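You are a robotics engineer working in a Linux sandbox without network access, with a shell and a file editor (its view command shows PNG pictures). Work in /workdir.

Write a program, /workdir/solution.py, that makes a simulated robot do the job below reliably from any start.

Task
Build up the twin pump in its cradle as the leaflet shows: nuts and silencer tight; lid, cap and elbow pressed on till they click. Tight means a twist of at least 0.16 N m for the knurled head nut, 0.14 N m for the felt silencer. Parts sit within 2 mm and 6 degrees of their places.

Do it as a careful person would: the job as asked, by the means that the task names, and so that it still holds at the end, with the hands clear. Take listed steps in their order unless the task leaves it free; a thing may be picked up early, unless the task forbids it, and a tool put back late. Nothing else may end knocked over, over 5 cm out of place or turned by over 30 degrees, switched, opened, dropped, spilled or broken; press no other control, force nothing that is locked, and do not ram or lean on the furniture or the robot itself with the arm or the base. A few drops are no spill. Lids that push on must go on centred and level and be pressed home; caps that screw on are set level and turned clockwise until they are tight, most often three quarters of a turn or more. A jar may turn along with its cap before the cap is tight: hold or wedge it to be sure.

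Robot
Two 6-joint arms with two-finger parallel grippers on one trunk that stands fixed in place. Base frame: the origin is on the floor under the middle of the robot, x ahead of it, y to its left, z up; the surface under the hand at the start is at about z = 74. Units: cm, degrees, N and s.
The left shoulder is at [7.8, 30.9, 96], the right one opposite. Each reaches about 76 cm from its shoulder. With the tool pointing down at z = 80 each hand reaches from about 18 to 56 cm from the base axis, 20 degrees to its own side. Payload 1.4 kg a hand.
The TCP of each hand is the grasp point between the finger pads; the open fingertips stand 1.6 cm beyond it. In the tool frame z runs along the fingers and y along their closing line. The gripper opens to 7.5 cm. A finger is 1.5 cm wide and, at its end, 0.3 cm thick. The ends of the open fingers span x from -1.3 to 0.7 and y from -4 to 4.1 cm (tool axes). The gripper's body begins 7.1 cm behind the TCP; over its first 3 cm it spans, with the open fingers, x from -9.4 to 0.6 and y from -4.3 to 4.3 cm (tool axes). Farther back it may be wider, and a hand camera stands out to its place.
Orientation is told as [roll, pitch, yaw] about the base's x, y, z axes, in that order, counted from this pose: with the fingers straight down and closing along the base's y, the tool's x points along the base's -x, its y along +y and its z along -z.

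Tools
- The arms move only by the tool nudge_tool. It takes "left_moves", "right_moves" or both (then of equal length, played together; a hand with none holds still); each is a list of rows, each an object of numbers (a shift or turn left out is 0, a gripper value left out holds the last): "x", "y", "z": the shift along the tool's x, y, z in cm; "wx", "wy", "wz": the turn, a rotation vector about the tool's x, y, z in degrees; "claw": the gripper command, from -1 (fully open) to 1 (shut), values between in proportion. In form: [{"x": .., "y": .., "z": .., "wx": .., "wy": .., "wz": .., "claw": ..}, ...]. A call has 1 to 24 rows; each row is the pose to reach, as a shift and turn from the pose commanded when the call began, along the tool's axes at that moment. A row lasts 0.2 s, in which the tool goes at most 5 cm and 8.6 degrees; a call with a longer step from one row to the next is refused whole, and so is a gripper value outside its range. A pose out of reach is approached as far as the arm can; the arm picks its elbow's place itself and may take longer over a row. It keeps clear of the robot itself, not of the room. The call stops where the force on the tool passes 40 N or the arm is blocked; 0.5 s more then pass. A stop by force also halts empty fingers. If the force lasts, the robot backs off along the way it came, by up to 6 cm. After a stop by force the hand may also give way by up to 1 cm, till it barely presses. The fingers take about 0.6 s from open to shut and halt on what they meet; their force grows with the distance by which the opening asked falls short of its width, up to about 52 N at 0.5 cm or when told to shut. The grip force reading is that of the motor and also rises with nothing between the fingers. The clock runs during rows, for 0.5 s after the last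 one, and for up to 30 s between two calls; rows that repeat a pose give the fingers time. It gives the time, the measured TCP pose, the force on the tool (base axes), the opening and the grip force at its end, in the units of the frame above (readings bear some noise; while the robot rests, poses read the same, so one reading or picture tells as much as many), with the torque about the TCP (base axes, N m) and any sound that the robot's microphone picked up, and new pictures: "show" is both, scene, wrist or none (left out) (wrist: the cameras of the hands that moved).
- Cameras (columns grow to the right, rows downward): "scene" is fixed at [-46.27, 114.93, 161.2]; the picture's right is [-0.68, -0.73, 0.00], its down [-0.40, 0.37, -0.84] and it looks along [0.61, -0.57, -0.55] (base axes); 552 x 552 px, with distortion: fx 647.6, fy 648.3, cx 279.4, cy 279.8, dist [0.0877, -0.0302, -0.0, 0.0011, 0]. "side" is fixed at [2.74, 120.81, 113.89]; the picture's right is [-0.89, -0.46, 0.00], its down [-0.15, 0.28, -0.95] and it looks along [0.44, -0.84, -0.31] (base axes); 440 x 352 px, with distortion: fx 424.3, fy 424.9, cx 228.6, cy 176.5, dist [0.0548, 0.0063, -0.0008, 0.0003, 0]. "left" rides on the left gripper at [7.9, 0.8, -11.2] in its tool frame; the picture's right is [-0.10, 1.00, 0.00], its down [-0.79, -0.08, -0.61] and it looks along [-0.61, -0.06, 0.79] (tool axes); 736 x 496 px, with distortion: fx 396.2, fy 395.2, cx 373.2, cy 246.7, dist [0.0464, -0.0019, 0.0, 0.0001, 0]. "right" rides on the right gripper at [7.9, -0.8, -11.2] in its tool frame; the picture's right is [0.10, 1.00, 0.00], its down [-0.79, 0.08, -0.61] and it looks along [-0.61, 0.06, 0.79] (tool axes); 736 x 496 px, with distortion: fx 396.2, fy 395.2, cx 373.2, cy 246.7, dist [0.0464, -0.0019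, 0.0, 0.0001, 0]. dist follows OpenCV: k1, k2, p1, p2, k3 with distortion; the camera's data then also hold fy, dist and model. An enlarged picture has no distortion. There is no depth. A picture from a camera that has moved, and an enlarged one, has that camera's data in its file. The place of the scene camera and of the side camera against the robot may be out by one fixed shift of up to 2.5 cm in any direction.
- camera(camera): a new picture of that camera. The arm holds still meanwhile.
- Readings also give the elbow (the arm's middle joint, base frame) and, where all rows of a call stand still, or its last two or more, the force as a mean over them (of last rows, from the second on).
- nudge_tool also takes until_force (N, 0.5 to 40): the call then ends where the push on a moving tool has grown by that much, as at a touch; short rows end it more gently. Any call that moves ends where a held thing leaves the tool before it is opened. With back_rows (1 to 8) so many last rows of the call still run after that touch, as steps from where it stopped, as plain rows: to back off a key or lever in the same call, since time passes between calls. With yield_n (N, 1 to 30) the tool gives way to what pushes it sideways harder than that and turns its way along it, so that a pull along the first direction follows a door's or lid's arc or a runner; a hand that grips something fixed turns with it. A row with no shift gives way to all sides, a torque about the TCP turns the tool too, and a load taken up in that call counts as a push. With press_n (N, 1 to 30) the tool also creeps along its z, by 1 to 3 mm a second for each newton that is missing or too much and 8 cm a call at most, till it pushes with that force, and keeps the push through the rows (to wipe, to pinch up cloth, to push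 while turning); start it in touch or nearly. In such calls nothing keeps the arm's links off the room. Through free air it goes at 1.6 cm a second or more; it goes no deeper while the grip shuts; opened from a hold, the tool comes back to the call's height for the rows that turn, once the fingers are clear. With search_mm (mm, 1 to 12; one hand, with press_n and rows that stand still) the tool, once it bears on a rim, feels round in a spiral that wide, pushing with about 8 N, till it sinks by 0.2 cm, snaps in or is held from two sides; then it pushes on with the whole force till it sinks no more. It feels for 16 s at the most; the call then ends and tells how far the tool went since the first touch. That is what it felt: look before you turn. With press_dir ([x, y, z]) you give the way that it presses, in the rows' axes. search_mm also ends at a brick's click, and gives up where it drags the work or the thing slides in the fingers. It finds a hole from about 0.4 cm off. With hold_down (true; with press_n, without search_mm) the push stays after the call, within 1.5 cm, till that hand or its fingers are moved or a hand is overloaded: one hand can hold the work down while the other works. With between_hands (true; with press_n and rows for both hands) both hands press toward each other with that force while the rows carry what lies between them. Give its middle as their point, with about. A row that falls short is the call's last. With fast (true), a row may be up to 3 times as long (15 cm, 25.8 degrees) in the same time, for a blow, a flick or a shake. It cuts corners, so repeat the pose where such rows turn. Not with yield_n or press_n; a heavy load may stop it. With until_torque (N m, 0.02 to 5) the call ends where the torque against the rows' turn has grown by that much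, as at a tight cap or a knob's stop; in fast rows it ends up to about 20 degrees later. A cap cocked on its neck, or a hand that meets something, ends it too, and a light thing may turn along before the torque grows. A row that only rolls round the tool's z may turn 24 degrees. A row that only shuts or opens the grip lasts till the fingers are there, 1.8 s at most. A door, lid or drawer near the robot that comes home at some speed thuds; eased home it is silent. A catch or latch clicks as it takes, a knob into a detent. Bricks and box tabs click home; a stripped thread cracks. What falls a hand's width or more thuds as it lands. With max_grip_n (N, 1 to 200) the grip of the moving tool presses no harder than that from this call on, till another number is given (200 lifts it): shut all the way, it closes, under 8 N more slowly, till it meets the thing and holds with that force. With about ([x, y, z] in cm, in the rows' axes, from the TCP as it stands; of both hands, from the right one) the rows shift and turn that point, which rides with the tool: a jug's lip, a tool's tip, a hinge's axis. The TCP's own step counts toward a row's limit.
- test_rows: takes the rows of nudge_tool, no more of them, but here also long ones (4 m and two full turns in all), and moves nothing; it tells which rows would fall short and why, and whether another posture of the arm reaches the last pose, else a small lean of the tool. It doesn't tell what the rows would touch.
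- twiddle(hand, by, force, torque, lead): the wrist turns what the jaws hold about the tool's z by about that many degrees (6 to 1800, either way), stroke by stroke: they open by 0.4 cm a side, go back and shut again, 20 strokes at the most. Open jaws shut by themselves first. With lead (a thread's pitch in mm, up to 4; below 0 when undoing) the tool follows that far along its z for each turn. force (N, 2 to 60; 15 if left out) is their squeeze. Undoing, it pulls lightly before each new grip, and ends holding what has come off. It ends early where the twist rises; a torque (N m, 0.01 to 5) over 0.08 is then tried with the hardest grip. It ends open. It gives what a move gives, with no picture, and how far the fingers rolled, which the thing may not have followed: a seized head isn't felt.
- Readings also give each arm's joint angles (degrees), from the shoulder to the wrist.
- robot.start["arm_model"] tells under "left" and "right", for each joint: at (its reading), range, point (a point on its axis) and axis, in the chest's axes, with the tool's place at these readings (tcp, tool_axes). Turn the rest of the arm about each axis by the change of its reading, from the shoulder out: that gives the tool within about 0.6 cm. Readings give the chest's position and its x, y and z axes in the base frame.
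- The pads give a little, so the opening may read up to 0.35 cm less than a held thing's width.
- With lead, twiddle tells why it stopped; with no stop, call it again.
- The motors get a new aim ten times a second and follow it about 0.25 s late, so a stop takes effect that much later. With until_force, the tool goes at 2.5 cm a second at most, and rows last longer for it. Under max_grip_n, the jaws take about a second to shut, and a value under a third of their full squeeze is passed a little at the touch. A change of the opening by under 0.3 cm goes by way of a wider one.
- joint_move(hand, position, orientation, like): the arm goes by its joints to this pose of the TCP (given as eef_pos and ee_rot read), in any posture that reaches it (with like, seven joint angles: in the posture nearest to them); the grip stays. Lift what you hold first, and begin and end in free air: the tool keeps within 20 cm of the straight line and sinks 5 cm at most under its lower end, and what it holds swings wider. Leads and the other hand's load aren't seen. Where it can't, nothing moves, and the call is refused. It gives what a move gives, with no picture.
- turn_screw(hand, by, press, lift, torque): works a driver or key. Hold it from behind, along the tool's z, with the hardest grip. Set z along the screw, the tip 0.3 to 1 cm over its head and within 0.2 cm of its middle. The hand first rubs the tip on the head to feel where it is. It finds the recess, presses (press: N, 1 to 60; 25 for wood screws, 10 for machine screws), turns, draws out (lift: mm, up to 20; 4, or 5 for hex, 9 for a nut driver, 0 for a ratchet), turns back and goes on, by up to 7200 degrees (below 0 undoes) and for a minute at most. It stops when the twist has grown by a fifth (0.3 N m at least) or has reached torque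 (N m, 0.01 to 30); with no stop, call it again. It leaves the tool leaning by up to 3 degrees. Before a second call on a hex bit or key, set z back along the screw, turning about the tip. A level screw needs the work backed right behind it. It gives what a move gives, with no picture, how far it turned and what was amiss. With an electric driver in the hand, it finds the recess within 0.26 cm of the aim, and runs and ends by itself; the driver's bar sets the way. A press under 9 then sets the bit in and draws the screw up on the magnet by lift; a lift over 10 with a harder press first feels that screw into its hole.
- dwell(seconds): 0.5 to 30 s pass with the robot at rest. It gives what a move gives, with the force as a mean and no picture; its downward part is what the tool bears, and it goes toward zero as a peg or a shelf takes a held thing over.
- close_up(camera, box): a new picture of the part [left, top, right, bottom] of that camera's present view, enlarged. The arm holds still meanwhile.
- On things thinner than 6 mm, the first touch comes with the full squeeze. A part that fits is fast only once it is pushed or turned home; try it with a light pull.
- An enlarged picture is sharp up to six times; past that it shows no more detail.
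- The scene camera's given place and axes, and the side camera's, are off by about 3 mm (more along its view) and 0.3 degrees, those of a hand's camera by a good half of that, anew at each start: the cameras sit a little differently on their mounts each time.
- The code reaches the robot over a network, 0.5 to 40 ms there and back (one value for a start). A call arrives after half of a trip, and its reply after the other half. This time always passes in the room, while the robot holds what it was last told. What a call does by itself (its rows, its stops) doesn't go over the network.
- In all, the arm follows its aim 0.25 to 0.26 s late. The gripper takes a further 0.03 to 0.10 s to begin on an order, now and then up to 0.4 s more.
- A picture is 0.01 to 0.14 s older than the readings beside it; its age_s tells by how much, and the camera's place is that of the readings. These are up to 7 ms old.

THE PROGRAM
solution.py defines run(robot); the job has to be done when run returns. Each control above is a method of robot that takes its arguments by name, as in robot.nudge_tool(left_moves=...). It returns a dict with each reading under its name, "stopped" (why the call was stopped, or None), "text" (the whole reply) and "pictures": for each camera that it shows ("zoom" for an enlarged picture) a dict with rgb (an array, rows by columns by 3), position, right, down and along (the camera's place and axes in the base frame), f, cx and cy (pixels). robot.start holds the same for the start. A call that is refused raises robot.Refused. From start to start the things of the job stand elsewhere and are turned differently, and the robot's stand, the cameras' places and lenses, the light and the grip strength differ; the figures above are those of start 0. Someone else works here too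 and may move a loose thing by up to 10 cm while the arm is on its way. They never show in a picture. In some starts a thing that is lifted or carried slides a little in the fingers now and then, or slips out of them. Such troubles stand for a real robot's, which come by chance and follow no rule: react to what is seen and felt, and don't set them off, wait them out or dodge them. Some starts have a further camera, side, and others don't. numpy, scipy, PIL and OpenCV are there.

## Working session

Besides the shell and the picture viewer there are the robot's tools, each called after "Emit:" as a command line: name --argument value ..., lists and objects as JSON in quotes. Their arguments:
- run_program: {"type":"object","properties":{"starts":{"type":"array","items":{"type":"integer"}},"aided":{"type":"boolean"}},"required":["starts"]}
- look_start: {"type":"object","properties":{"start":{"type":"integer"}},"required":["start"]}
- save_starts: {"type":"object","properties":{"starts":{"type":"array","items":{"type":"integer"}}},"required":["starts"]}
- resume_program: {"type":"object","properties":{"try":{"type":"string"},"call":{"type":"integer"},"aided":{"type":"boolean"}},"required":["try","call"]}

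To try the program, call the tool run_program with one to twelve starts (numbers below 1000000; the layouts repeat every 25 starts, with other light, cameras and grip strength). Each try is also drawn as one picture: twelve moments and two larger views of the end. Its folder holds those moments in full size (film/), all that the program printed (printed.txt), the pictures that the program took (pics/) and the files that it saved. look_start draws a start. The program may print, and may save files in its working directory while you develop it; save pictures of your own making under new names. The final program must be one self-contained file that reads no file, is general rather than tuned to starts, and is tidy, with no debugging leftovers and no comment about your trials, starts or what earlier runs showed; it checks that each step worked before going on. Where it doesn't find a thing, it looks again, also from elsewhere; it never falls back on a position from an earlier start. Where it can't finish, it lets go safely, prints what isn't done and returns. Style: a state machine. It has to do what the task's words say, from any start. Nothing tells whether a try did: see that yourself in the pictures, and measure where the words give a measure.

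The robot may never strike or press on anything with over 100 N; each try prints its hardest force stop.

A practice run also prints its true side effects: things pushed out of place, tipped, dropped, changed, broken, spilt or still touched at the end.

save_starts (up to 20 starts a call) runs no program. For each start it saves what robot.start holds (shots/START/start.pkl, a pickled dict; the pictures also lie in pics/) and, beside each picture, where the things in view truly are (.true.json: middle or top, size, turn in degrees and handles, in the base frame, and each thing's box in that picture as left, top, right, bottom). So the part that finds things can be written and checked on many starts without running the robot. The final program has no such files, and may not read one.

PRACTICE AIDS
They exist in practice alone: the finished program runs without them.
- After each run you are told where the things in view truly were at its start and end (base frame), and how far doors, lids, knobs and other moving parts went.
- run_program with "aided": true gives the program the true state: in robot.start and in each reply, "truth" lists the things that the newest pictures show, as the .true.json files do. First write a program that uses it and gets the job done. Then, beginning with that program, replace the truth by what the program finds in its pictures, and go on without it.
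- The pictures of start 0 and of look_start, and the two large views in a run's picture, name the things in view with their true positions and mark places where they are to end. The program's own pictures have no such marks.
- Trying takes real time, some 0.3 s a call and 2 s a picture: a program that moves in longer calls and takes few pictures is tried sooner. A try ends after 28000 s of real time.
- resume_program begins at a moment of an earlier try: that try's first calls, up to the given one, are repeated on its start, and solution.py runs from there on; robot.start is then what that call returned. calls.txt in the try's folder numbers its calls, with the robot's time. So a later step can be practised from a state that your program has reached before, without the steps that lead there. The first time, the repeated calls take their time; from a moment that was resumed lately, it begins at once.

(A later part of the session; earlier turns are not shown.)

```bash
cd /workdir && cat src/g_hand.py
```

```text
# ---------------------------------------------------------------- looking and handling

class Trouble(Exception):
    """A step did not go as planned."""


def withdrawn(tools, straight, rise):
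    """Tool poses lifted by `rise`: straight up for the first stretch, then also back along the fingers."""
    back = UP - tools[..., :3, 2]
    lifted = np.array(tools)
    lifted[..., :3, 3] += min(rise, straight) * UP + max(rise - straight, 0) * back / back[..., 2:]
    return lifted


class Hand(Arm):
    """An arm at work on the bench."""

    CLEAR = 8.5
    RAKE_WIDTH, RAKE_PUSH, SCREW_PUSH = 1.0, 6.0, 3.0
    RAKES = np.array([leaning(sway, tilt) @ turn([0, 0, roll]) for sway in (-40, -15, 0, 15, 40)
                      for tilt in (-20, 0, 15, 30, 40, 45, 50, 55, 60, 64) for roll in (-90, -65, -45, -28, 0, 28, 45, 65, 90)])

    def __init__(self, robot, side, bench):
        super().__init__(robot, side, bench.gauge)
        self.bench, self.other = bench, None
        self.lens = View(robot.start["pictures"][side])
        self.part = self.grasp = self.hold = None
        self.random = np.random.default_rng(0)

    # -- getting about

    def bulk(self):
        """The room that this arm takes up."""
        centres = np.r_[carry(self.tool, hand_balls(self.side, self.width)[0]), self.chain.forward(self.joints)[0][2:]]
        shape = Shape().solid((centres[:, None] + 4.5 * np.r_[np.eye(3), -np.eye(3)]).reshape(-1, 3))
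        return shape.prism(circle(7, self.chain.foot[:2], 8), 86, 125)

    def obstacles(self, without=None):
        return self.bench.obstacles(without).add(self.other.bulk())

    def travel(self, joints, width=None):
        """Goes to a posture by a clear way."""
        load = carry(self.hold, self.part.kind.bulk) if self.part else None
        path = Space(self, self.obstacles(), max(self.width, width or 0), load).route(self.joints, joints)
        if path is None:
            raise Trouble("no clear way")
        if not self.follow(path, 3.0 if self.part else 4.0, width):
            raise Trouble("the arm was stopped on its way")
        if self.astray:
            self.regain()

    def slide(self, goal, pace=1.5, **options):
        if not self.glide(goal, pace, **options):
            raise Trouble("the hand met something")

    def park(self):
        sign = self.chain.sign
        joints = self.joints_for(pose([22, -52 * sign, 102], leaning(-50 * sign, 5)))
        if np.abs(joints - self.joints).max() > 8:
            self.travel(joints)

    def rate(self, tools, width, obstacles, straight, rise, need=0.3):
        """The cost of working at each of these poses and of leaving it upward; infinite if that can't be done."""
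        costs, space = np.zeros(len(tools)), Space(self, obstacles, width)
        heights = np.linspace(0, rise, int(rise / 2.2) + 2)
        postures = [self.joints_for(withdrawn(tools, straight, height)) for height in heights]
        slack = np.min([self.slack(joints) for joints in postures], 0)
        costs += np.where(slack > 2, 0.1 * np.maximum(12 - slack, 0) + 0.003 * np.abs(postures[0][:, 5]), np.inf)
        narrowest = np.full(len(tools), 1.2)
        for joints in postures:
            alive = np.flatnonzero(np.isfinite(costs) & (narrowest > need))
            if len(alive):
                narrowest[alive] = np.minimum(narrowest[alive], space.gaps(joints[alive], 1.2, graze=2.0))
        return np.where(narrowest > need, costs + 2 * (1.2 - narrowest), np.inf)

    def pick_costs(self, kind, grasp, poses, obstacles):
        """For each pose of a part, the cost of the best way to reach it with this grasp, and that way."""
        ways = poses[:, None] @ kind.alike(np.eye(4))
        costs = self.rate(grasp.tool(ways.reshape(-1, 4, 4)), grasp.wide, obstacles, 1.5, self.CLEAR).reshape(len(poses), -1)
        return costs.min(1), ways[np.arange(len(poses)), costs.argmin(1)]

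    def hook(self, part, shift, obstacles):
        """The best way to set a fingertip behind an edge of a part to rake it along, and its cost."""
        kind, ahead, level = part.kind, unit(shift), part.level
        rotations = turn([0, 0, heading(part.place - self.chain.foot)]) @ self.RAKES
        points, fingers = finger_ends(self.RAKE_WIDTH) @ rotations.transpose(0, 2, 1), rotations[:, :, 2]
        lows = points[..., 2].min(1)

        def section(dip):
            """What of the fingers lies within `dip` of their lowest point: its middle, and its outline about that."""
            under = np.where(points[..., 2:] < lows[:, None, None] + dip, points, np.nan)
            middles = np.c_[(np.nanmax(under, 1) + np.nanmin(under, 1))[:, :2] / 2, lows + dip]
            return middles, np.nan_to_num((under - middles[:, None]) * [1, 1, 0])

        fronts = [middles @ ahead + (outlines @ ahead).max(1) for middles, outlines in map(section, (0.1, 0.6))]
        slopes = np.degrees(np.arctan2(0.5, fronts[1] - fronts[0]))
        tilts = np.degrees(np.arccos(-fingers[:, 2]))
        costs = 0.02 * tilts + 0.12 * np.maximum(35 - slopes, 0) + 0.003 * (1 + unit(fingers * [1, 1, 0]) @ ahead) * tilts ** 2
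        dips = [min(0.6, kind.rim - 0.1)]
        middles, outlines = section(dips[0])
        behind = kind.extent(-ahead @ level[:3, :3], (outlines @ level[:3, :3])[..., :2]).max(1) + 0.15
        places, totals = [level[:3, 3] - behind[:, None] * ahead + kind.rim * UP - middles], [costs]
        for x, y, radius in kind.holes:
            dips.append(min(0.6 * radius, 0.6))
            middles, outlines = section(dips[-1])
            places.append(carry(level, [x, y, kind.rim]) - middles)
            totals.append(np.where(np.linalg.norm(outlines, axis=2).max(1) < radius, costs + (1 if radius > 0.4 else 4), np.inf))
        tools = np.tile(np.eye(4), (len(places) * len(rotations), 1, 1))
        tools[:, :3, :3], tools[:, :3, 3] = np.tile(rotations, (len(places), 1, 1)), np.concatenate(places)
        totals = np.concatenate(totals)
        for share, rise in ((0, self.CLEAR), (1, self.CLEAR), (0.5, 1.0)):
            alive = np.flatnonzero(totals < 14)
            if not len(alive):
                return np.inf, None
            totals[alive] += self.rate(pose(share * shift) @ tools[alive], self.RAKE_WIDTH, obstacles, 1.5, rise, 0.5) / 3
        best = np.argmin(totals)
        edge, way = divmod(best, len(rotations))
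        return totals[best], Grasp(inverse(tools[best]) @ level, self.RAKE_WIDTH, round(tilts[way]), dips[edge], 0.0)

    def outlooks(self, count=200):
        """Random postures high over the table."""
        draws = self.random.uniform([20, -80, 90, -10, -115], [62, 80, 112, 55, 115], (8 * count, 5))
        joints = self.joints_for(np.array([
            pose(self.chain.foot * [1, 1, 0] + far * level_dir(swing) + z * UP, leaning(swing, tilt) @ turn([0, 0, roll]))
            for far, swing, z, tilt, roll in draws]))
        joints = joints[self.slack(joints) > 6]
        gaps, heights = Space(self, self.obstacles(), self.OPEN).room(joints, 4.0)
        return joints[(gaps > 3.5) & (heights > 12)][:count]

    def sees(self, joints, points, blinds, far=52.0):
        """For each posture, how steeply the camera sees each point; 0 where it doesn't see it well."""
        cover, values = self.cover(), []
        for camera in self.true(joints) @ self.mount:
            seen = carry(inverse(camera), points)
            good = Bench.well_seen(self.lens, camera, points, far) & self.lens.holds(self.lens.project(seen), 35)
            good[good] = ~cover.hides(np.zeros(3), seen[good], 0.5) & ~blinds.hides(camera[:3, 3], points[good], 0.8)
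            values.append(good * ((camera[2, 3] - points[:, 2]) / np.linalg.norm(seen, axis=1)) ** 2)
        return np.array(values)

    # -- looking

    def cover(self, load=True):
        """What the hand puts before its camera, in the camera's frame."""
        shape = Shape().add(hand_cover(self.width), inverse(self.mount))
        return shape.add(self.part.kind.shape, inverse(self.mount) @ self.hold) if self.part and load else shape

    def zoom(self, points, sharpness=55.0):
        return self.close_up(self.lens, carry(inverse(self.camera), points), sharpness)

    def find_mount(self):
        """Finds how the camera sits on the hand, from the fingers at two openings."""
        doubt = adjoint(self.mount) @ spread(0.12, 0.25) @ adjoint(self.mount).T
        for width in (2.6, self.OPEN):
            self.grip(width, 3)
            fit = Fit(self.picture(), finger_shape(self.side, self.width), inverse(self.mount), doubt).run(2, 500)
            if fit.score > 0.4:
                self.mount, doubt = inverse(fit.pose), fit.left

    def sight(self, view, shape, where, own, cover, on_pump=False, keep=2, tries=800):
        """Fits a shape that should stand at `where`, give or take `own` and what the gauge leaves open."""
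        rows = -adjoint(inverse(where) @ self.tool) @ self.sensitivity(self.links)
        if on_pump:
            rows[:, Gauge.PUMP] = adjoint(inverse(where) @ self.gauge.pump)
        doubt = rows @ self.gauge.doubt @ rows.T + own
        return Fit(view, shape, inverse(self.camera) @ where, doubt, cover).run(keep, tries), rows

    def trust(self, fit, rows):
        self.gauge.learn(rows, fit.doubt, fit.offset, fit.left)

    def see_pump(self, view, extra=None, keep=2, tries=800):
        """Sets the gauge by the pump in this picture. True if the pump showed well enough."""
        cover = self.cover()
        if extra:
            cover.add(extra.kind.shape, inverse(self.camera) @ self.gauge.pump @ extra.pose)
        fit, rows = self.sight(view, self.bench.assembly(), self.gauge.pump, spread(0.01, 0.05), cover, True, keep, tries)
        if fit.score > 0.55 and fit.count > 90:
            self.trust(fit, rows)
            return True
        return False

    def coloured(self, view, kind, fit, groups=None):
        """Tells whether enough of a fitted part shows, and in the colours of its kind."""
        blinds = self.bench.blinds() if groups is None else Shape()
        hidden = self.bench.mask(view, self.camera, blinds.add(self.cover(), self.camera))
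        return fit.count > 25 and kind.paint.match(view, fit.pose[None], hidden, groups)[0][0] > 0.6

    def see_part(self, part, doubt):
        """Measures a loose part anew from close by. True if it is there."""
        kind = part.kind
        view = self.zoom(carry(part.pose, kind.hull * [1 + 2 * doubt / kind.radius, 1 + 2 * doubt / kind.radius, 1]))
        cover = self.cover().add(self.bench.obstacles(part), inverse(self.camera))
        own = spread([doubt, doubt, 0.04], [0.25, 0.25, 8 * doubt if kind.period else 0.1])
        fit, rows = self.sight(view, kind.shape, part.level, own, cover)
        if fit.score < 0.55 or not self.coloured(view, kind, fit):
            return False
        self.trust(fit, rows)
        part.pose, part.rank = self.camera @ fit.pose, fit.score
        return True

    def see_seated(self, part, sharpness=40.0):
        """Measures how a part sits on the pump, near where it should. True if it shows there."""
        kind = part.kind
        view = self.zoom(carry(self.gauge.pump @ part.pose, kind.hull * max(2.6 / kind.radius, 1)), sharpness)
        self.see_pump(view, part)
        cover = self.cover().add(self.bench.assembly(part), inverse(self.camera) @ self.gauge.pump)
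        doubt = spread([0.08, 0.08, 0.3], [1.5, 1.5, 2.0 if kind.period else 0.1])
        fit, _ = self.sight(view, kind.shape, self.gauge.pump @ part.pose, doubt, cover, True)
        if fit.score < 0.55 or not self.coloured(view, kind, fit, 1):
            return False
        part.pose = inverse(self.gauge.pump) @ self.camera @ fit.pose
        return True

    @property
    def holds(self):
        return self.part is not None and abs(self.width - self.grasp.width + 0.15) < 0.45

    def feel_hold(self):
        if not self.holds:
            raise Trouble("the %s is not in the fingers" % self.part.kind.name)

    def see_hold(self, view):
        """Measures how the part lies in the fingers. Raises Trouble if it isn't there."""
        kind, cover = self.part.kind, self.cover(load=False)
        self.feel_hold()
        lever = adjoint(inverse(self.hold) @ pose([0, 0, 1.0]))
        best = None
        for shift, swing, tries in ((0.1, 1.5, 300), (0.5, 9.0, 1500)):
            doubt = lever @ spread([shift, 0.04, shift], [0.8, swing, 0.8]) @ lever.T
            fit = Fit(view, kind.shape, inverse(self.mount) @ self.hold, doubt, cover).run(2, tries)
            best = fit if best is None or fit.score > best.score + 0.05 else best
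            if best.score > 0.75:
                break
        if best.score < 0.45:
            raise Trouble("the %s doesn't show in the fingers" % kind.name)
        self.hold = self.mount @ best.pose

    # -- handling loose parts

    def pick(self, part, grasp):
        """From above a part that has just been measured, takes it and lifts it clear."""
        straight = 1.5 if part.rest else 0.5
        self.slide(withdrawn(grasp.tool(part.pose), straight, min(grasp.depth + 0.8, 4.0)), 2.0)
        if not self.see_part(part, 0.2):
            raise Trouble("the %s is no longer there" % part.kind.name)
        self.slide(withdrawn(grasp.tool(part.pose), straight, 0.5), 1.0)
        self.seize(part, grasp, part.pose)
        self.bench.loose.remove(part)
        self.leave(straight, self.CLEAR, 1.5)
        self.feel_hold()

    def seize(self, part, grasp, where):
        """With the fingers about a part, brings them to their place and shuts them."""
        goal, nip = grasp.tool(where), (0, 0, 1.0)
        self.settle(shifted(goal, 0.3 * UP), nip, 0.08, 0.2, 1.5, 4)
        self.settle(goal, nip, 0.1, 0.08, 1.5, 3)
        hold = inverse(self.tool) @ where
        self.grip(grasp.width + 0.5)
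        self.grip(0.0)
        if abs(self.width - grasp.width + 0.15) > 0.4:
            self.grip(grasp.wide)
            raise Trouble("the fingers missed the %s" % part.kind.name)
        hold[1, :] = grasp.hold[1, :]
        self.part, self.grasp = part, grasp
        self.hold = pose(hold[:3, 3], Rotation.from_matrix(hold[:3, :3]).as_matrix())

    def leave(self, straight, rise, pace=2.0):
        """Lifts the hand clear."""
        tool = self.tool
        bend = withdrawn(tool, straight, straight)
        path = np.r_[self.line(tool, bend), self.line(bend, withdrawn(tool, straight, rise))]
        self.follow(path[:max(np.argmax(np.r_[self.slack(path), -1] < 0), 1)], pace)

    def back_off(self):
        """Takes the hand up out of whatever it was at; empty fingers open first."""
        self.relax()
        if self.part is None:
            self.grip(min(max(self.width + 1.2, 2.5), self.OPEN), 2)
        tool = self.tool
        over_pump = self.gauge.pump_origin is not None and norm((tool - self.gauge.pump)[:2, 3]) < 12.5
        rise = (BED + 25 if over_pump else TABLE + self.CLEAR + 2) - tool[2, 3]
        if rise > 0.5:
            self.leave(20 if over_pump else 1.5, rise, 1.2)

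    def let_go(self, straight, rise):
        """Opens the fingers, gently at first, and lifts them off the part."""
        grasp, self.part = self.grasp, None
        self.grip(grasp.loose, 2)
        self.leave(straight, rise, 1.2)

    def put(self, where):
        """Sets the held part down on the table."""
        part, kind = self.part, self.part.kind
        self.travel(self.joints_for(withdrawn(where @ inverse(self.hold), 1.5, self.CLEAR)))
        self.slide(withdrawn(where @ inverse(self.hold), 1.5, 1.5), 2.0)
        self.see_hold(self.zoom(carry(self.tool @ self.hold, kind.hull)))
        goal = where @ inverse(self.hold)
        self.settle(shifted(goal, 0.6 * UP), self.hold[:3, 3], 0.3, 0.2, 0.8, 4)
        self.touch_down(goal)
        self.bear(-2.0 * UP, self.hold[:3, 3])
        self.relax()
        part.pose, part.rest = self.tool @ self.hold, 0.0
        part.pose = part.level
        self.bench.loose.append(part)
        self.grip(self.grasp.loose, 2)
        self.grip(self.grasp.wide)
        self.part = None
        self.leave(1.5, self.CLEAR)

    def drag(self, part, hook, shift):
        """From above a part, sets a fingertip behind one of its edges and rakes it in for as long as it follows."""
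        self.slide(withdrawn(hook.tool(part.pose), 1.5, 2.0), 2.0)
        self.see_part(part, 0.2)
        goal, ahead, stride = hook.tool(part.pose), unit(shift), 0.15 + 2 * hook.depth
        self.settle(shifted(goal, (hook.depth + 0.35) * UP), self.TIPS, 0.08, 0.2, 2.5, 6)
        self.touch_down(goal)
        self.bear(-self.RAKE_PUSH / 2 * UP, self.TIPS)
        start, origin, touch = self.tool, part.place, carry(inverse(hook.hold), self.TIPS)
        for gone in np.arange(stride, norm(shift) + 0.8 + stride, stride):
            before = carry(self.tool, self.TIPS)
            pulled = self.follow(self.line(self.tool, shifted(start, gone * ahead)), 0.5, push=self.RAKE_PUSH)
            tips = carry(self.tool, self.TIPS)
            part.pose = shifted(part.pose, 0.8 * (tips - before) * [1, 1, 0])
            seen = self.see_part(part, 0.5)
            if not pulled or (part.place - origin) @ ahead > norm(shift) - 0.3:
                break
            if seen and (tips - carry(part.pose, touch)) @ ahead > stride:
                break
        self.relax()
        self.leave(1.5, self.CLEAR)

    def sink(self, depth, owed):
        """Aims the tool lower by `depth`, and makes up what is `owed` sideways and in turn. Returns how far it sank.

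        What the move leaves open is written back to `owed`.
        """
        before, point = self.tool, self.hold[:3, 3] if self.part else (0, 0, 1.5)
        owed[2] = -depth
        change = self.best_change(owed, point, np.array([0.05, 0.05, 0.08, 0.8, 0.8, 0.6]))
        owed -= self.rates(point) @ change
        way, lag = np.sign(change), self.aim - self.joints
        self.send(self.short_rows([self.aim + change + np.where(way * lag < 0.15, self.leads(way) - lag, 0)]))
        return (carry(before, point) - carry(self.tool, point))[2]

    def touch_down(self, goal):
        """Lowers the tool in short steps till it rests on something near this pose."""
        short, owed = 0.0, np.zeros(6)
        for _ in range(12):
            height = (self.tool - goal)[2, 3]
            depth = np.clip(0.6 * height, 0.15, 0.4)
            short = max(short + depth - self.sink(depth, owed) - 0.03, 0)
            if short > 0.2 and height < 0.6 or short > 0.6 or height < -0.7:
                return

    # -- fitting

    def line_up(self, seat, height):
        """Brings the held part exactly over its seat, by pictures of both."""
        kind = self.part.kind
        for _ in range(4):
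            spot = self.gauge.pump @ seat
            self.settle(shifted(spot, height * UP) @ inverse(self.hold), self.hold[:3, 3], 0.05, 0.15, 0.8, 6)
            before = inverse(self.gauge.pump) @ self.tool @ self.hold
            view = self.zoom(np.r_[carry(self.tool @ self.hold, kind.hull), carry(spot, kind.hull)], 42.0)
            self.see_hold(view)
            if not self.see_pump(view):
                self.see_pump(self.picture())
            after = inverse(self.gauge.pump) @ self.tool @ self.hold
            if np.linalg.norm(carry(after, kind.bulk[[0, -1]]) - carry(before, kind.bulk[[0, -1]]), axis=1).max() < 0.2:
                break
        self.settle(shifted(self.gauge.pump @ seat, height * UP) @ inverse(self.hold), self.hold[:3, 3], 0.05, 0.2, 0.8, 5)

    def over(self, seat):
        """How high the held part is over its seat."""
        return (self.tool @ self.hold - self.gauge.pump @ seat)[2, 3]

    def enter(self, seat, depth, limit):
        """Lowers the held part till it is `depth` over its seat, clicks, or withstands a push of `limit` newtons."""
        clicks, short, force, owed = self.clicks, 0.0, 0.0, np.zeros(6)
        while self.over(seat) > depth and force < limit and self.clicks == clicks:
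            height = self.over(seat)
            if short < 0.35:
                down = min(0.25 if height > self.part.kind.lead - 0.4 else 0.6, max(height - max(depth, 0), 0) + 0.2)
                if height > self.part.kind.lead + 0.05:
                    owed = self.miss(self.gauge.pump @ seat @ inverse(self.hold), self.hold[:3, 3])
                short = max(short + down - self.sink(down, owed) - 0.05, 0)
            else:
                force = max(force + 2.0, 5.0)
                self.bear(-force * UP, self.hold[:3, 3])
                if height - self.over(seat) > 0.3 and self.over(seat) > 0.6:
                    self.relax()
                    short = force = 0.0
            self.feel_hold()
        self.relax()

    # -- screwing

    def free_to_turn(self, hold, width, poses, obstacles):
        """For each pose of a part that is held so, whether the hand can stand there with ease."""
        tools = poses @ inverse(hold)
        return (self.rate(tools, width, obstacles, 20, 1.0, 0.1) < 3.2) & (self.joints_for(tools)[:, 2] > Chain.BEND + 28)

    def stroke_plan(self, kind, spot, obstacles):
        """The grasp that turns a part farthest at this spot, and the yaws at which a stroke begins and ends."""
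        yaws = heading(spot[:3, 3] - self.chain.foot) + np.arange(130, -131, -5.0)
        poses, best = upright_poses(spot[None, :3, 3], yaws, spot[2, 3]), (0, None, 0, 0)
        for grasp in kind.grasps((13, 8, 20, 28)):
            free = self.free_to_turn(grasp.hold, grasp.wide, poses, obstacles)
            for first, last in np.flatnonzero(np.diff(np.r_[False, free, False])).reshape(-1, 2):
                if last - first > best[0] + 3:
                    best = last - first, grasp, yaws[first], yaws[last - 1]
        if best[0] < 8:
            raise Trouble("no room to turn the %s" % kind.name)
        return best[1:]

    def yaw_at(self, spot, hold):
        """The yaw of a part held so, counted on from the arm's heading without a jump."""
        ahead = heading(spot[:3, 3] - self.chain.foot)
        return ahead + wrap(yaw_of(self.tool @ hold) - ahead)

    def swing(self, spot, hold, yaw, pace, **options):
        """Turns the hand about the upright line through the spot. False if it was stopped."""
        now = self.yaw_at(spot, hold)
        poses = upright_poses(spot[None, :3, 3], np.linspace(now, yaw, int(abs(yaw - now) / 3) + 2)[1:], spot[2, 3])
        return self.follow(self.joints_for(poses @ inverse(hold)), pace, fast=pace > 4, **options)

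    @property
    def twist(self):
        """The clockwise torque that the hand puts on what it holds, friction included."""
        return self.reply[self.side + "_ft_torque"][2]

    def wind(self, spot, hold, end, pace, tight):
        """One clockwise stroke as far as the yaw `end`. True if the twist has risen to `tight` on the way."""
        if self.swing(spot, hold, end, pace, push=self.SCREW_PUSH, until_torque=0.25) and self.twist < tight:
            return False
        yaw = self.yaw_at(spot, hold)
        while self.twist < tight and yaw > end:
            yaw -= 6
            self.swing(spot, hold, yaw, 3.0, push=self.SCREW_PUSH)
        return self.twist >= tight
```

```bash
cd /workdir && cat src/a_base.py src/d_arm.py
```

```text
"""Builds up the twin pump in its cradle with a two-armed robot.

Lengths are in cm and angles in degrees. Poses are 4 x 4 matrices.
"""
import itertools

import cv2
import numpy as np
from scipy.sparse.csgraph import dijkstra
from scipy.spatial import ConvexHull
from scipy.spatial.transform import Rotation

cv2.setNumThreads(1)

TABLE = 74.0
BED = TABLE + 0.3
UP = np.array([0.0, 0.0, 1.0])
DOWNWARD = np.diag([-1.0, 1.0, -1.0])


# ---------------------------------------------------------------- geometry

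def turn(vector):
    """Rotation matrix of a rotation vector."""
    return cv2.Rodrigues(np.radians(np.asarray(vector, float)))[0]


def turn_of(matrix):
    """Rotation vector of a rotation matrix."""
    return Rotation.from_matrix(matrix[:3, :3]).as_rotvec(degrees=True)


def pose(position=(0, 0, 0), rotation=None, yaw=0.0):
    out = np.eye(4)
    out[:3, :3] = turn([0, 0, yaw]) if rotation is None else rotation
    out[:3, 3] = position
    return out


def inverse(a):
    return pose(-a[:3, :3].T @ a[:3, 3], a[:3, :3].T)


def carry(a, points):
    return np.asarray(points, float) @ a[:3, :3].T + a[:3, 3]


def shifted(a, shift):
    return pose(a[:3, 3] + shift, a[:3, :3])


def step(six):
    """Pose of a small step: three shifts and a rotation vector."""
    return pose(six[:3], turn(six[3:]))


def step_of(a):
    return np.r_[a[:3, 3], turn_of(a)]


def adjoint(a):
    """Maps a small step in the frame that `a` describes to one in its parent frame."""
    out = np.zeros((6, 6))
    out[:3, :3] = out[3:, 3:] = a[:3, :3]
    out[:3, 3:] = np.radians(np.cross(a[:3, 3], a[:3, :3].T).T)
    return out


def spread(shift, angle):
    """Covariance of a small step."""
    return np.diag(np.r_[np.broadcast_to(shift, 3), np.broadcast_to(angle, 3)].astype(float) ** 2)


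def unit(v):
    return v / np.maximum(np.linalg.norm(v, axis=-1, keepdims=True), 1e-9)


def norm(v):
    return float(np.linalg.norm(v))


def wrap(angle, period=360.0):
    return (angle + period / 2) % period - period / 2


def heading(v):
    return float(np.degrees(np.arctan2(v[1], v[0])))


def yaw_of(a):
    return heading([a[0, 0] + a[1, 1], a[1, 0] - a[0, 1]])


def tilt_of(a):
    return float(np.degrees(np.arccos(np.clip(a[2, 2], -1, 1))))


def level_dir(angle):
    return np.array([np.cos(np.radians(angle)), np.sin(np.radians(angle)), 0.0])


def leaning(yaw, tilt):
    """Rotation of a tool that points down, turned by `yaw`, with its tips swung forward by `tilt`."""
    return turn([0, 0, yaw]) @ turn([0, -tilt, 0]) @ DOWNWARD


# ---------------------------------------------------------------- the arms

class Chain:
    """The links of one arm. All methods take any number of postures at once."""

    UPPER, FORE, BEND, WRIST, HAND, ASIDE = 26.4, 25.23, 13.77, 7.39, 16.64, 4.39
    LOW = np.array([-148.0, -88.0, BEND + 11, -88.0, 2.0, -118.0])
    HIGH = np.array([173.0, 118.0, 175.0, 88.0, 178.0, 118.0])

    def __init__(self, side):
        self.sign = 1.0 if side == "right" else -1.0
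        self.foot = np.array([6.0, -30.0 * self.sign, 96.0])

    def forward(self, joints):
        """The places and the axes of the joints, and the tool's pose."""
        swing, lift, elbow, nod, sway, roll = np.radians(np.moveaxis(np.asarray(joints, float), -1, 0))[..., None]
        out = np.cos(swing) * [1, 0, 0] + np.sin(swing) * [0, self.sign, 0]
        across = np.cross(UP, out)

        def lean(angle):
            return np.sin(angle) * out + np.cos(angle) * UP
        pitch = lift + elbow + nod
        shoulder = self.foot + 2 * out
        middle = shoulder + self.UPPER * lean(lift)
        wrist = middle + self.FORE * lean(lift + elbow - np.radians(self.BEND))
        knuckle = wrist + self.WRIST * lean(pitch)
        z = lean(pitch) * np.sin(sway) + across * self.sign * np.cos(sway)
        flat = lean(pitch + np.pi / 2)
        x = flat * np.cos(roll) + np.cross(z, flat) * self.sign * np.sin(roll)
        tool = np.zeros(z.shape[:-1] + (4, 4))
        tool[..., :3, :] = np.stack([x, np.cross(z, x), z, knuckle + self.HAND * z + self.ASIDE * x], -1)
        tool[..., 3, 3] = 1
        places = np.stack([shoulder - 2 * out, shoulder, middle, wrist, knuckle, knuckle], -2)
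        axes = np.stack([self.sign * np.cross(out, across), across, across, across, self.sign * flat, self.sign * z], -2)
        return places, axes, tool

    def tool(self, joints):
        return self.forward(joints)[2]

    def solve(self, tool):
        """The joint angles for a pose of the tool; out of reach, the elbow is straight."""
        x, z = tool[..., :3, 0], tool[..., :3, 2]
        knuckle = tool[..., :3, 3] - self.HAND * z - self.ASIDE * x - self.foot
        out = unit(knuckle * [1, 1, 0])
        pitch = np.arctan2((z * out).sum(-1), z[..., 2]) % (2 * np.pi)
        sway = np.arcsin(np.clip((z * np.cross(UP, out)).sum(-1), -1, 1))
        far = (knuckle * out).sum(-1) - 2 - self.WRIST * np.sin(pitch)
        high = knuckle[..., 2] - self.WRIST * np.cos(pitch)
        fold = (far ** 2 + high ** 2 - self.UPPER ** 2 - self.FORE ** 2) / (2 * self.UPPER * self.FORE)
        fold = np.arccos(np.clip(fold, -1, 1))
        lift = np.arctan2(far, high) - np.arctan2(self.FORE * np.sin(fold), self.UPPER + self.FORE * np.cos(fold))
        elbow = fold + np.radians(self.BEND)
        flat = out * np.cos(pitch)[..., None] - UP * np.sin(pitch)[..., None]
        roll = np.arctan2((x * np.cross(z, flat)).sum(-1), (x * flat).sum(-1))
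        return np.degrees(np.stack([self.sign * np.arctan2(out[..., 1], out[..., 0]), lift, elbow, pitch - lift - elbow,
                                    np.pi / 2 - self.sign * sway, self.sign * roll], -1))

    def slack(self, joints):
        """Degrees left to the nearest joint limit."""
        return np.minimum(joints - self.LOW, self.HIGH - joints).min(-1)

    def rates(self, joints, point):
        """How a point that rides with the tool shifts and turns for each joint's degree, in base axes."""
        places, axes, _ = self.forward(joints)
        return np.r_[np.radians(np.cross(axes, point - places)).T, axes.T]

    def torques(self, joints):
        """The torque of the arm's weight on each joint, in N m."""
        places, axes, tool = self.forward(joints)
        hand = tool[..., :3, :] @ [-2, 0, -12, 1]
        masses = ((places[..., 1:3, :].mean(-2), 1.0, 2), (places[..., 2:4, :].mean(-2), 1.0, 3),
                  (places[..., 4, :], 0.6, 4), (hand, 0.7, 6))
        return sum((np.cross(where[..., None, :] - places, -0.098 * mass * UP) * axes).sum(-1) * (np.arange(6) < count)
                   for where, mass, count in masses)


class Gauge:
    """Kalman filter of how the true arms differ from their readings, and of where the pump stands.

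    Per arm it holds the joints' zero errors and their give under load, a step of the arm's foot,
    a step of the tool, and a further step of the tool that holds only near the present posture.
    """

    ZERO, GIVE, FOOT, TOOL, LOCAL = (slice(6 * k, 6 * k + 6) for k in range(5))
    PUMP = slice(60, 66)
    LOCAL_DOUBT = np.array([0.06, 0.06, 0.06, 0.2, 0.2, 0.2])

    def __init__(self):
        doubt = np.r_[[2.6] * 6, 0.01, 0.12, 0.25, 0.5, 0.5, 0.4, 0.15, 0.15, 0.15, 0.3, 0.6, 0.2,
                      0.08, 0.08, 0.12, 0.25, 0.25, 0.25, self.LOCAL_DOUBT]
        state = np.zeros(30)
        state[self.GIVE] = 0.0, 0.03, 0.1, 0.6, 1.0, 0.4
        self.state = np.r_[state, state, np.zeros(6)]
        self.doubt = np.diag(np.r_[doubt, doubt, np.full(6, 1e-3)] ** 2)
        self.pump_origin = None

    @property
    def pump(self):
        return self.pump_origin @ step(self.state[self.PUMP])

    def place_pump(self, where):
        self.pump_origin = where
        self.state[self.PUMP] = 0
        self.doubt[self.PUMP, :] = self.doubt[:, self.PUMP] = 0
        self.doubt[self.PUMP, self.PUMP] = spread([2, 2, 0.06], [0.1, 0.1, 4])

    def learn(self, rows, total, offset, left):
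        """Takes in a result `offset` with covariance `left`, where `total` was its covariance beforehand."""
        gain = self.doubt @ rows.T @ np.linalg.inv(total)
        self.state += gain @ offset
        self.doubt -= gain @ (total - left) @ gain.T
        self.doubt = (self.doubt + self.doubt.T) / 2

    def fade(self, first, keep):
        """Lets the local step of the arm whose states begin at `first` fade after a move."""
        local = np.arange(first + self.LOCAL.start, first + self.LOCAL.stop)
        self.state[local] *= keep
        self.doubt[local, :] *= keep
        self.doubt[:, local] *= keep
        self.doubt[local, local] += (1 - keep ** 2) * self.LOCAL_DOUBT ** 2


class Arm:
    """One arm: its readings, its true pose, and moves that allow for the friction in its joints."""

    OPEN = 7.5
    TIPS = np.array([0.0, 0.0, 1.5])
    FRICTION = np.array([0.22, 0.72, 0.52, 0.5, 0.5, 0.38])
    PLAY = np.array([0.15, 0.03, 0.0, 0.0, 0.08, 0.03])
    JERK = np.array([0.08, 0.14, 0.14, 0.14, 0.08, 0.12])
    SAG = np.array([0.4, 1.2, 1.0, 1.0, 3.0, 2.0])
    STIFFNESS = np.radians([80, 80, 80, 10, 10, 10])
    SUBSETS = np.array(list(itertools.product((0.0, 1.0), repeat=6)))

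    def __init__(self, robot, side, gauge):
        self.robot, self.side, self.gauge = robot, side, gauge
        self.chain = Chain(side)
        self.first = 0 if side == "left" else 30
        self.mount = camera_mount(side)
        self.friction, self.sag = self.FRICTION.copy(), np.zeros(6)
        self.joints, self.clicks = None, 0
        self.take(robot.start)
        self.aim, self.astray = self.joints.copy(), True
        # The joints' errors are known to all but cancel at the fingertips.
        posture = np.array([0.0, 26.0, 94.0, 60.0, 90.0, 0.0])
        rows = self.sensitivity(posture)[:3]
        miss = step_of(inverse(self.true(posture)) @ shifted(self.chain.tool(posture), -0.4 * UP))[:3]
        total, noise = rows @ gauge.doubt @ rows.T, 0.3 ** 2 * np.eye(3)
        share = total @ np.linalg.inv(total + noise)
        gauge.learn(rows, total, share @ miss, share @ noise)

    # -- readings and true poses

    def take(self, reply):
        turned = Rotation.from_euler("xyz", reply[self.side + "_ee_rot"], degrees=True).as_matrix()
        joints = self.chain.solve(pose(reply[self.side + "_eef_pos"], turned @ DOWNWARD))
        if self.joints is not None:
            self.gauge.fade(self.first, 0.98 * np.exp(-norm(joints - self.joints) / 25))
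        self.joints = joints
        self.width = float(reply[self.side + "_width"])
        self.force = np.array(reply[self.side + "_wrist_force"], float)
        self.reply = reply
        heard = reply.get("text", "").partition("heard:")[2]
        self.clicks += "snap" in heard or "click" in heard

    def errors(self, part):
        return self.gauge.state[self.first:self.first + 30][part]

    def foot_step(self):
        foot = pose(self.chain.foot)
        return foot @ step(self.errors(Gauge.FOOT)) @ inverse(foot)

    def bend(self, joints):
        return self.errors(Gauge.ZERO) + self.errors(Gauge.GIVE) * self.chain.torques(joints)

    def true(self, joints):
        """The tool's true pose at these readings."""
        return self.foot_step() @ self.chain.tool(joints + self.bend(joints)) @ step(
            self.errors(Gauge.TOOL) + self.errors(Gauge.LOCAL))

    def joints_for(self, tool):
        """The readings at which the tool truly has this pose."""
        links = self.chain.solve(inverse(self.foot_step()) @ tool @ inverse(
            step(self.errors(Gauge.TOOL) + self.errors(Gauge.LOCAL))))
        return links - self.bend(links - self.errors(Gauge.ZERO))

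    def slack(self, joints):
        return np.minimum(self.chain.slack(joints), (joints + self.bend(joints))[..., 2] - Chain.LOW[2])

    @property
    def links(self):
        """The readings less the play in the gears."""
        return self.joints - self.PLAY * np.clip((self.aim - self.joints) / 0.3, -1, 1)

    @property
    def tool(self):
        return self.true(self.links)

    @property
    def camera(self):
        return self.tool @ self.mount

    def sensitivity(self, joints):
        """How the tool's true pose, as a step in its own frame, changes with the gauge's states."""
        tool = self.true(joints)
        rates = np.kron(np.eye(2), tool[:3, :3].T) @ self.chain.rates(joints + self.bend(joints), tool[:3, 3])
        rows = np.zeros((6, len(self.gauge.state)))
        rows[:, self.first:self.first + 30] = np.c_[
            rates, rates * self.chain.torques(joints), adjoint(inverse(tool) @ pose(self.chain.foot)), np.eye(6), np.eye(6)]
        return rows

    # -- moves

    def claw(self, width):
        return float(np.clip(1 - 2 * width / self.OPEN, -1, 1))

    def send(self, aims, width=None, **options):
        """Plays these joint aims as rows of one call."""
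        back = inverse(self.chain.tool(self.aim))
        rows = [dict(zip(("x", "y", "z", "wx", "wy", "wz"), map(float, step_of(back @ tool))))
                for tool in self.chain.tool(np.array(aims))]
        if width is not None:
            rows = [dict(row, claw=self.claw(width)) for row in rows]
        self.take(self.robot.nudge_tool(**{self.side + "_moves": rows}, **options))
        self.aim = np.array(aims[-1])
        if self.reply["stopped"]:
            self.aim = self.joints.copy()
        elif "out of reach" in self.reply["text"] or np.abs(self.aim - self.joints).max() > 14:
            self.aim, self.astray = self.joints.copy(), True
        return self.reply

    def leads(self, way):
        """How far the aims must run ahead for the joints to move this way against their friction."""
        return np.where(way == 0, self.aim - self.joints, self.sag + way * self.friction)

    def learn_leads(self, way):
        """Takes note of how far the joints lag after they have moved this way in free air."""
        miss = self.aim - self.joints - self.leads(way)
        usual = miss.clip(-0.4, 0.4)
        self.sag = np.clip(self.sag + 0.15 * usual + 0.7 * (miss - usual).clip(-self.SAG / 2, self.SAG / 2), -self.SAG, self.SAG)
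        self.friction = np.clip(self.friction + 0.06 * usual * way, 0.5 * self.FRICTION, 1.6 * self.FRICTION)

    def strain(self, force, point, joints):
        """How far the aims must lie beyond the joints for a point of the tool to push with this force."""
        rates = self.chain.rates(joints, carry(self.chain.tool(joints), point))
        return np.degrees(rates[:3].T @ force) / 100 / self.STIFFNESS

    def follow(self, path, pace=4.0, width=None, push=None, **options):
        """Moves through these readings, gently at both ends, at `pace` cm a row at most. False if stopped.

        With `push`, the fingertips bear down with so many newtons all along.
        """
        path, stride = np.r_[[self.joints], path], 3 if options.get("fast") else 1
        tools = self.chain.tool(path)
        shifts = np.linalg.norm(np.diff(tools[:, :3, 3], axis=0), axis=1)
        turns = Rotation.from_matrix(tools[:-1, :3, :3].transpose(0, 2, 1) @ tools[1:, :3, :3]).magnitude()
        swings = np.abs(np.diff(path[:, :3], axis=0)).max(1)
        needs = [shifts / pace, np.degrees(turns) / min(1.7 * pace + 1, 7.5 * stride), swings / min(1.5 + 2 * pace, 8)]
        run = np.r_[0, np.cumsum(np.max(needs, 0) + 1e-6)]
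        ease = 2.5 if path[-1, 2] < 70 and run[-1] > 1.5 else 1.0
        count = int(np.ceil(run[-1] + (1 + ease) / 2))
        speeds = np.minimum(np.minimum(np.arange(count) + 0.5, (np.arange(count)[::-1] + 0.5) / ease), 1.0)
        marks = np.r_[0, np.cumsum(speeds)] * run[-1] / speeds.sum()
        stations = np.stack([np.interp(marks, run, column) for column in path.T], 1)
        aims, turning, change = [], stations[0], np.zeros(6)
        idle = self.aim - self.joints if push is None else self.sag
        for station in stations[1:]:
            moved = np.abs(station - turning) > 0.08
            change = np.where(moved, np.where((station - turning) * change > 0, change, 0) + station - turning, change)
            turning = np.where(moved, station, turning)
            aims.append(station + np.where(change == 0, idle, self.leads(np.sign(change)))
                        + self.strain(-(push or 0) * UP, self.TIPS, station))
        aims = self.short_rows(aims, stride)
        for first in range(0, len(aims), 24):
            if self.send(aims[first:first + 24], width, **options)["stopped"]:
                return False
        if push is None and run[-1] > 3:
            self.learn_leads(np.sign(change) * (np.abs(change) > 1))
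        return True

    def short_rows(self, aims, stride=1):
        """Keeps the aims short of a straight elbow, and splits rows that would be refused as too long."""
        rows, last = [], self.aim
        for aim in np.maximum(aims, Chain.LOW - 1.5):
            move = step_of(inverse(self.chain.tool(last)) @ self.chain.tool(aim))
            count = int(max(norm(move[:3]) / 4.7, norm(move[3:]) / 8.2) / stride) + 1
            rows += [last + (aim - last) * k / count for k in range(1, count + 1)]
            last = aim
        return rows

    def line(self, start, goal):
        """The readings along a straight move of the tool."""
        shift, turned = goal[:3, 3] - start[:3, 3], turn_of(goal[:3, :3] @ start[:3, :3].T)
        count = int(max(norm(shift) / 0.6, norm(turned) / 3)) + 1
        return self.joints_for(np.array([pose(start[:3, 3] + shift * k / count, turn(turned * k / count) @ start[:3, :3])
                                         for k in range(1, count + 1)]))

    def glide(self, goal, pace=1.5, **options):
        """Moves the tool straight to a true pose."""
        return self.follow(self.line(self.tool, goal), pace, **options)

    def miss(self, goal, point):
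        """What is left to go, in base axes, at a point of the tool."""
        tool = self.tool
        return np.r_[carry(goal, point) - carry(tool, point), turn_of(goal[:3, :3] @ tool[:3, :3].T)]

    def rates(self, point):
        return self.chain.rates(self.joints, carry(self.chain.tool(self.joints), point))

    def best_change(self, miss, point, scales):
        """The change of the joints that best removes the miss, sparing joints whose jerks would do more harm."""
        rates = self.rates(point) / scales[:, None]
        used = rates * self.SUBSETS[:, None, :]
        changes = np.linalg.solve(used.transpose(0, 2, 1) @ used + 0.02 * np.eye(6),
                                  (used.transpose(0, 2, 1) @ (miss / scales))[..., None])[..., 0]
        costs = ((changes @ rates.T - miss / scales) ** 2).sum(1) + self.SUBSETS @ ((self.JERK * rates) ** 2).sum(0)
        return changes[np.argmin(costs[1:]) + 1]

    def creep(self, goal, point, scales):
        """One small move toward a true pose, in free air."""
        change = self.best_change(self.miss(goal, point), point, scales)
        before, way = self.joints, np.sign(change)
        aim = self.links + change + self.leads(way) + self.PLAY * way
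        aim = np.where(way * (aim - self.aim) < np.abs(change) * 0.6, self.aim + 0.6 * change, aim)
        self.send(self.short_rows([np.where(way == 0, self.aim, aim)]))
        self.learn_leads(way * (way * (self.joints - before) > 0.25))

    def settle(self, goal, point=(0, 0, 0), across=0.06, along=0.12, angle=1.0, tries=8):
        """Brings a point of the tool to its place in free air, within these bounds. True if it got there."""
        scales = np.array([across, across, along, angle, angle, 0.7 * angle])
        for attempt in range(tries + 1):
            miss = self.miss(goal, point) / scales
            if max(norm(miss[:2]), abs(miss[2]), norm(miss[3:])) < 1 + 0.08 * attempt:
                return True
            if attempt < tries:
                self.creep(goal, point, scales)
        return False

    def bear(self, force, point):
        """Makes a point of the tool push with this force, in base axes, from where it is."""
        aim = self.joints + self.sag + self.strain(force, point, self.joints)
        self.send(self.short_rows([(self.aim + aim) / 2, aim]))

    def relax(self):
        self.bear(np.zeros(3), self.TIPS)

    def grip(self, width, rows=1, **options):
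        return self.send([self.aim] * rows, width, **options)

    def regain(self):
        """Makes the aim known again after the robot has moved it by itself. Needs free air."""
        aim = self.chain.tool(self.aim)
        angles = Rotation.from_matrix(aim[:3, :3] @ DOWNWARD).as_euler("xyz", degrees=True)
        self.take(self.robot.joint_move(hand=self.side, position=aim[:3, 3].tolist(), orientation=angles.tolist(),
                                        like=list(self.reply[self.side + "_joint angles"])))
        self.astray, self.sag = False, np.zeros(6)

    # -- pictures

    def picture(self):
        return View(self.robot.camera(camera=self.side)["pictures"][self.side])

    def close_up(self, lens, points, sharpness=55.0):
        """An enlarged picture of these points of the camera's frame, with at most so many pixels to the cm."""
        pixels = lens.project(points).clip(0, lens.size - 1)
        least = lens.focal[0] / (sharpness * points[:, 2].mean())
        size = np.clip(max((np.ptp(pixels, axis=0) / lens.size).max() * 1.1, least), 0.17, 1) * lens.size
        corner = np.clip((pixels.min(0) + pixels.max(0) - size) / 2, 0, lens.size - size)
        box = [int(value) for value in np.r_[corner, corner + size]]
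        return View(self.robot.close_up(camera=self.side, box=box)["pictures"]["zoom"])
```

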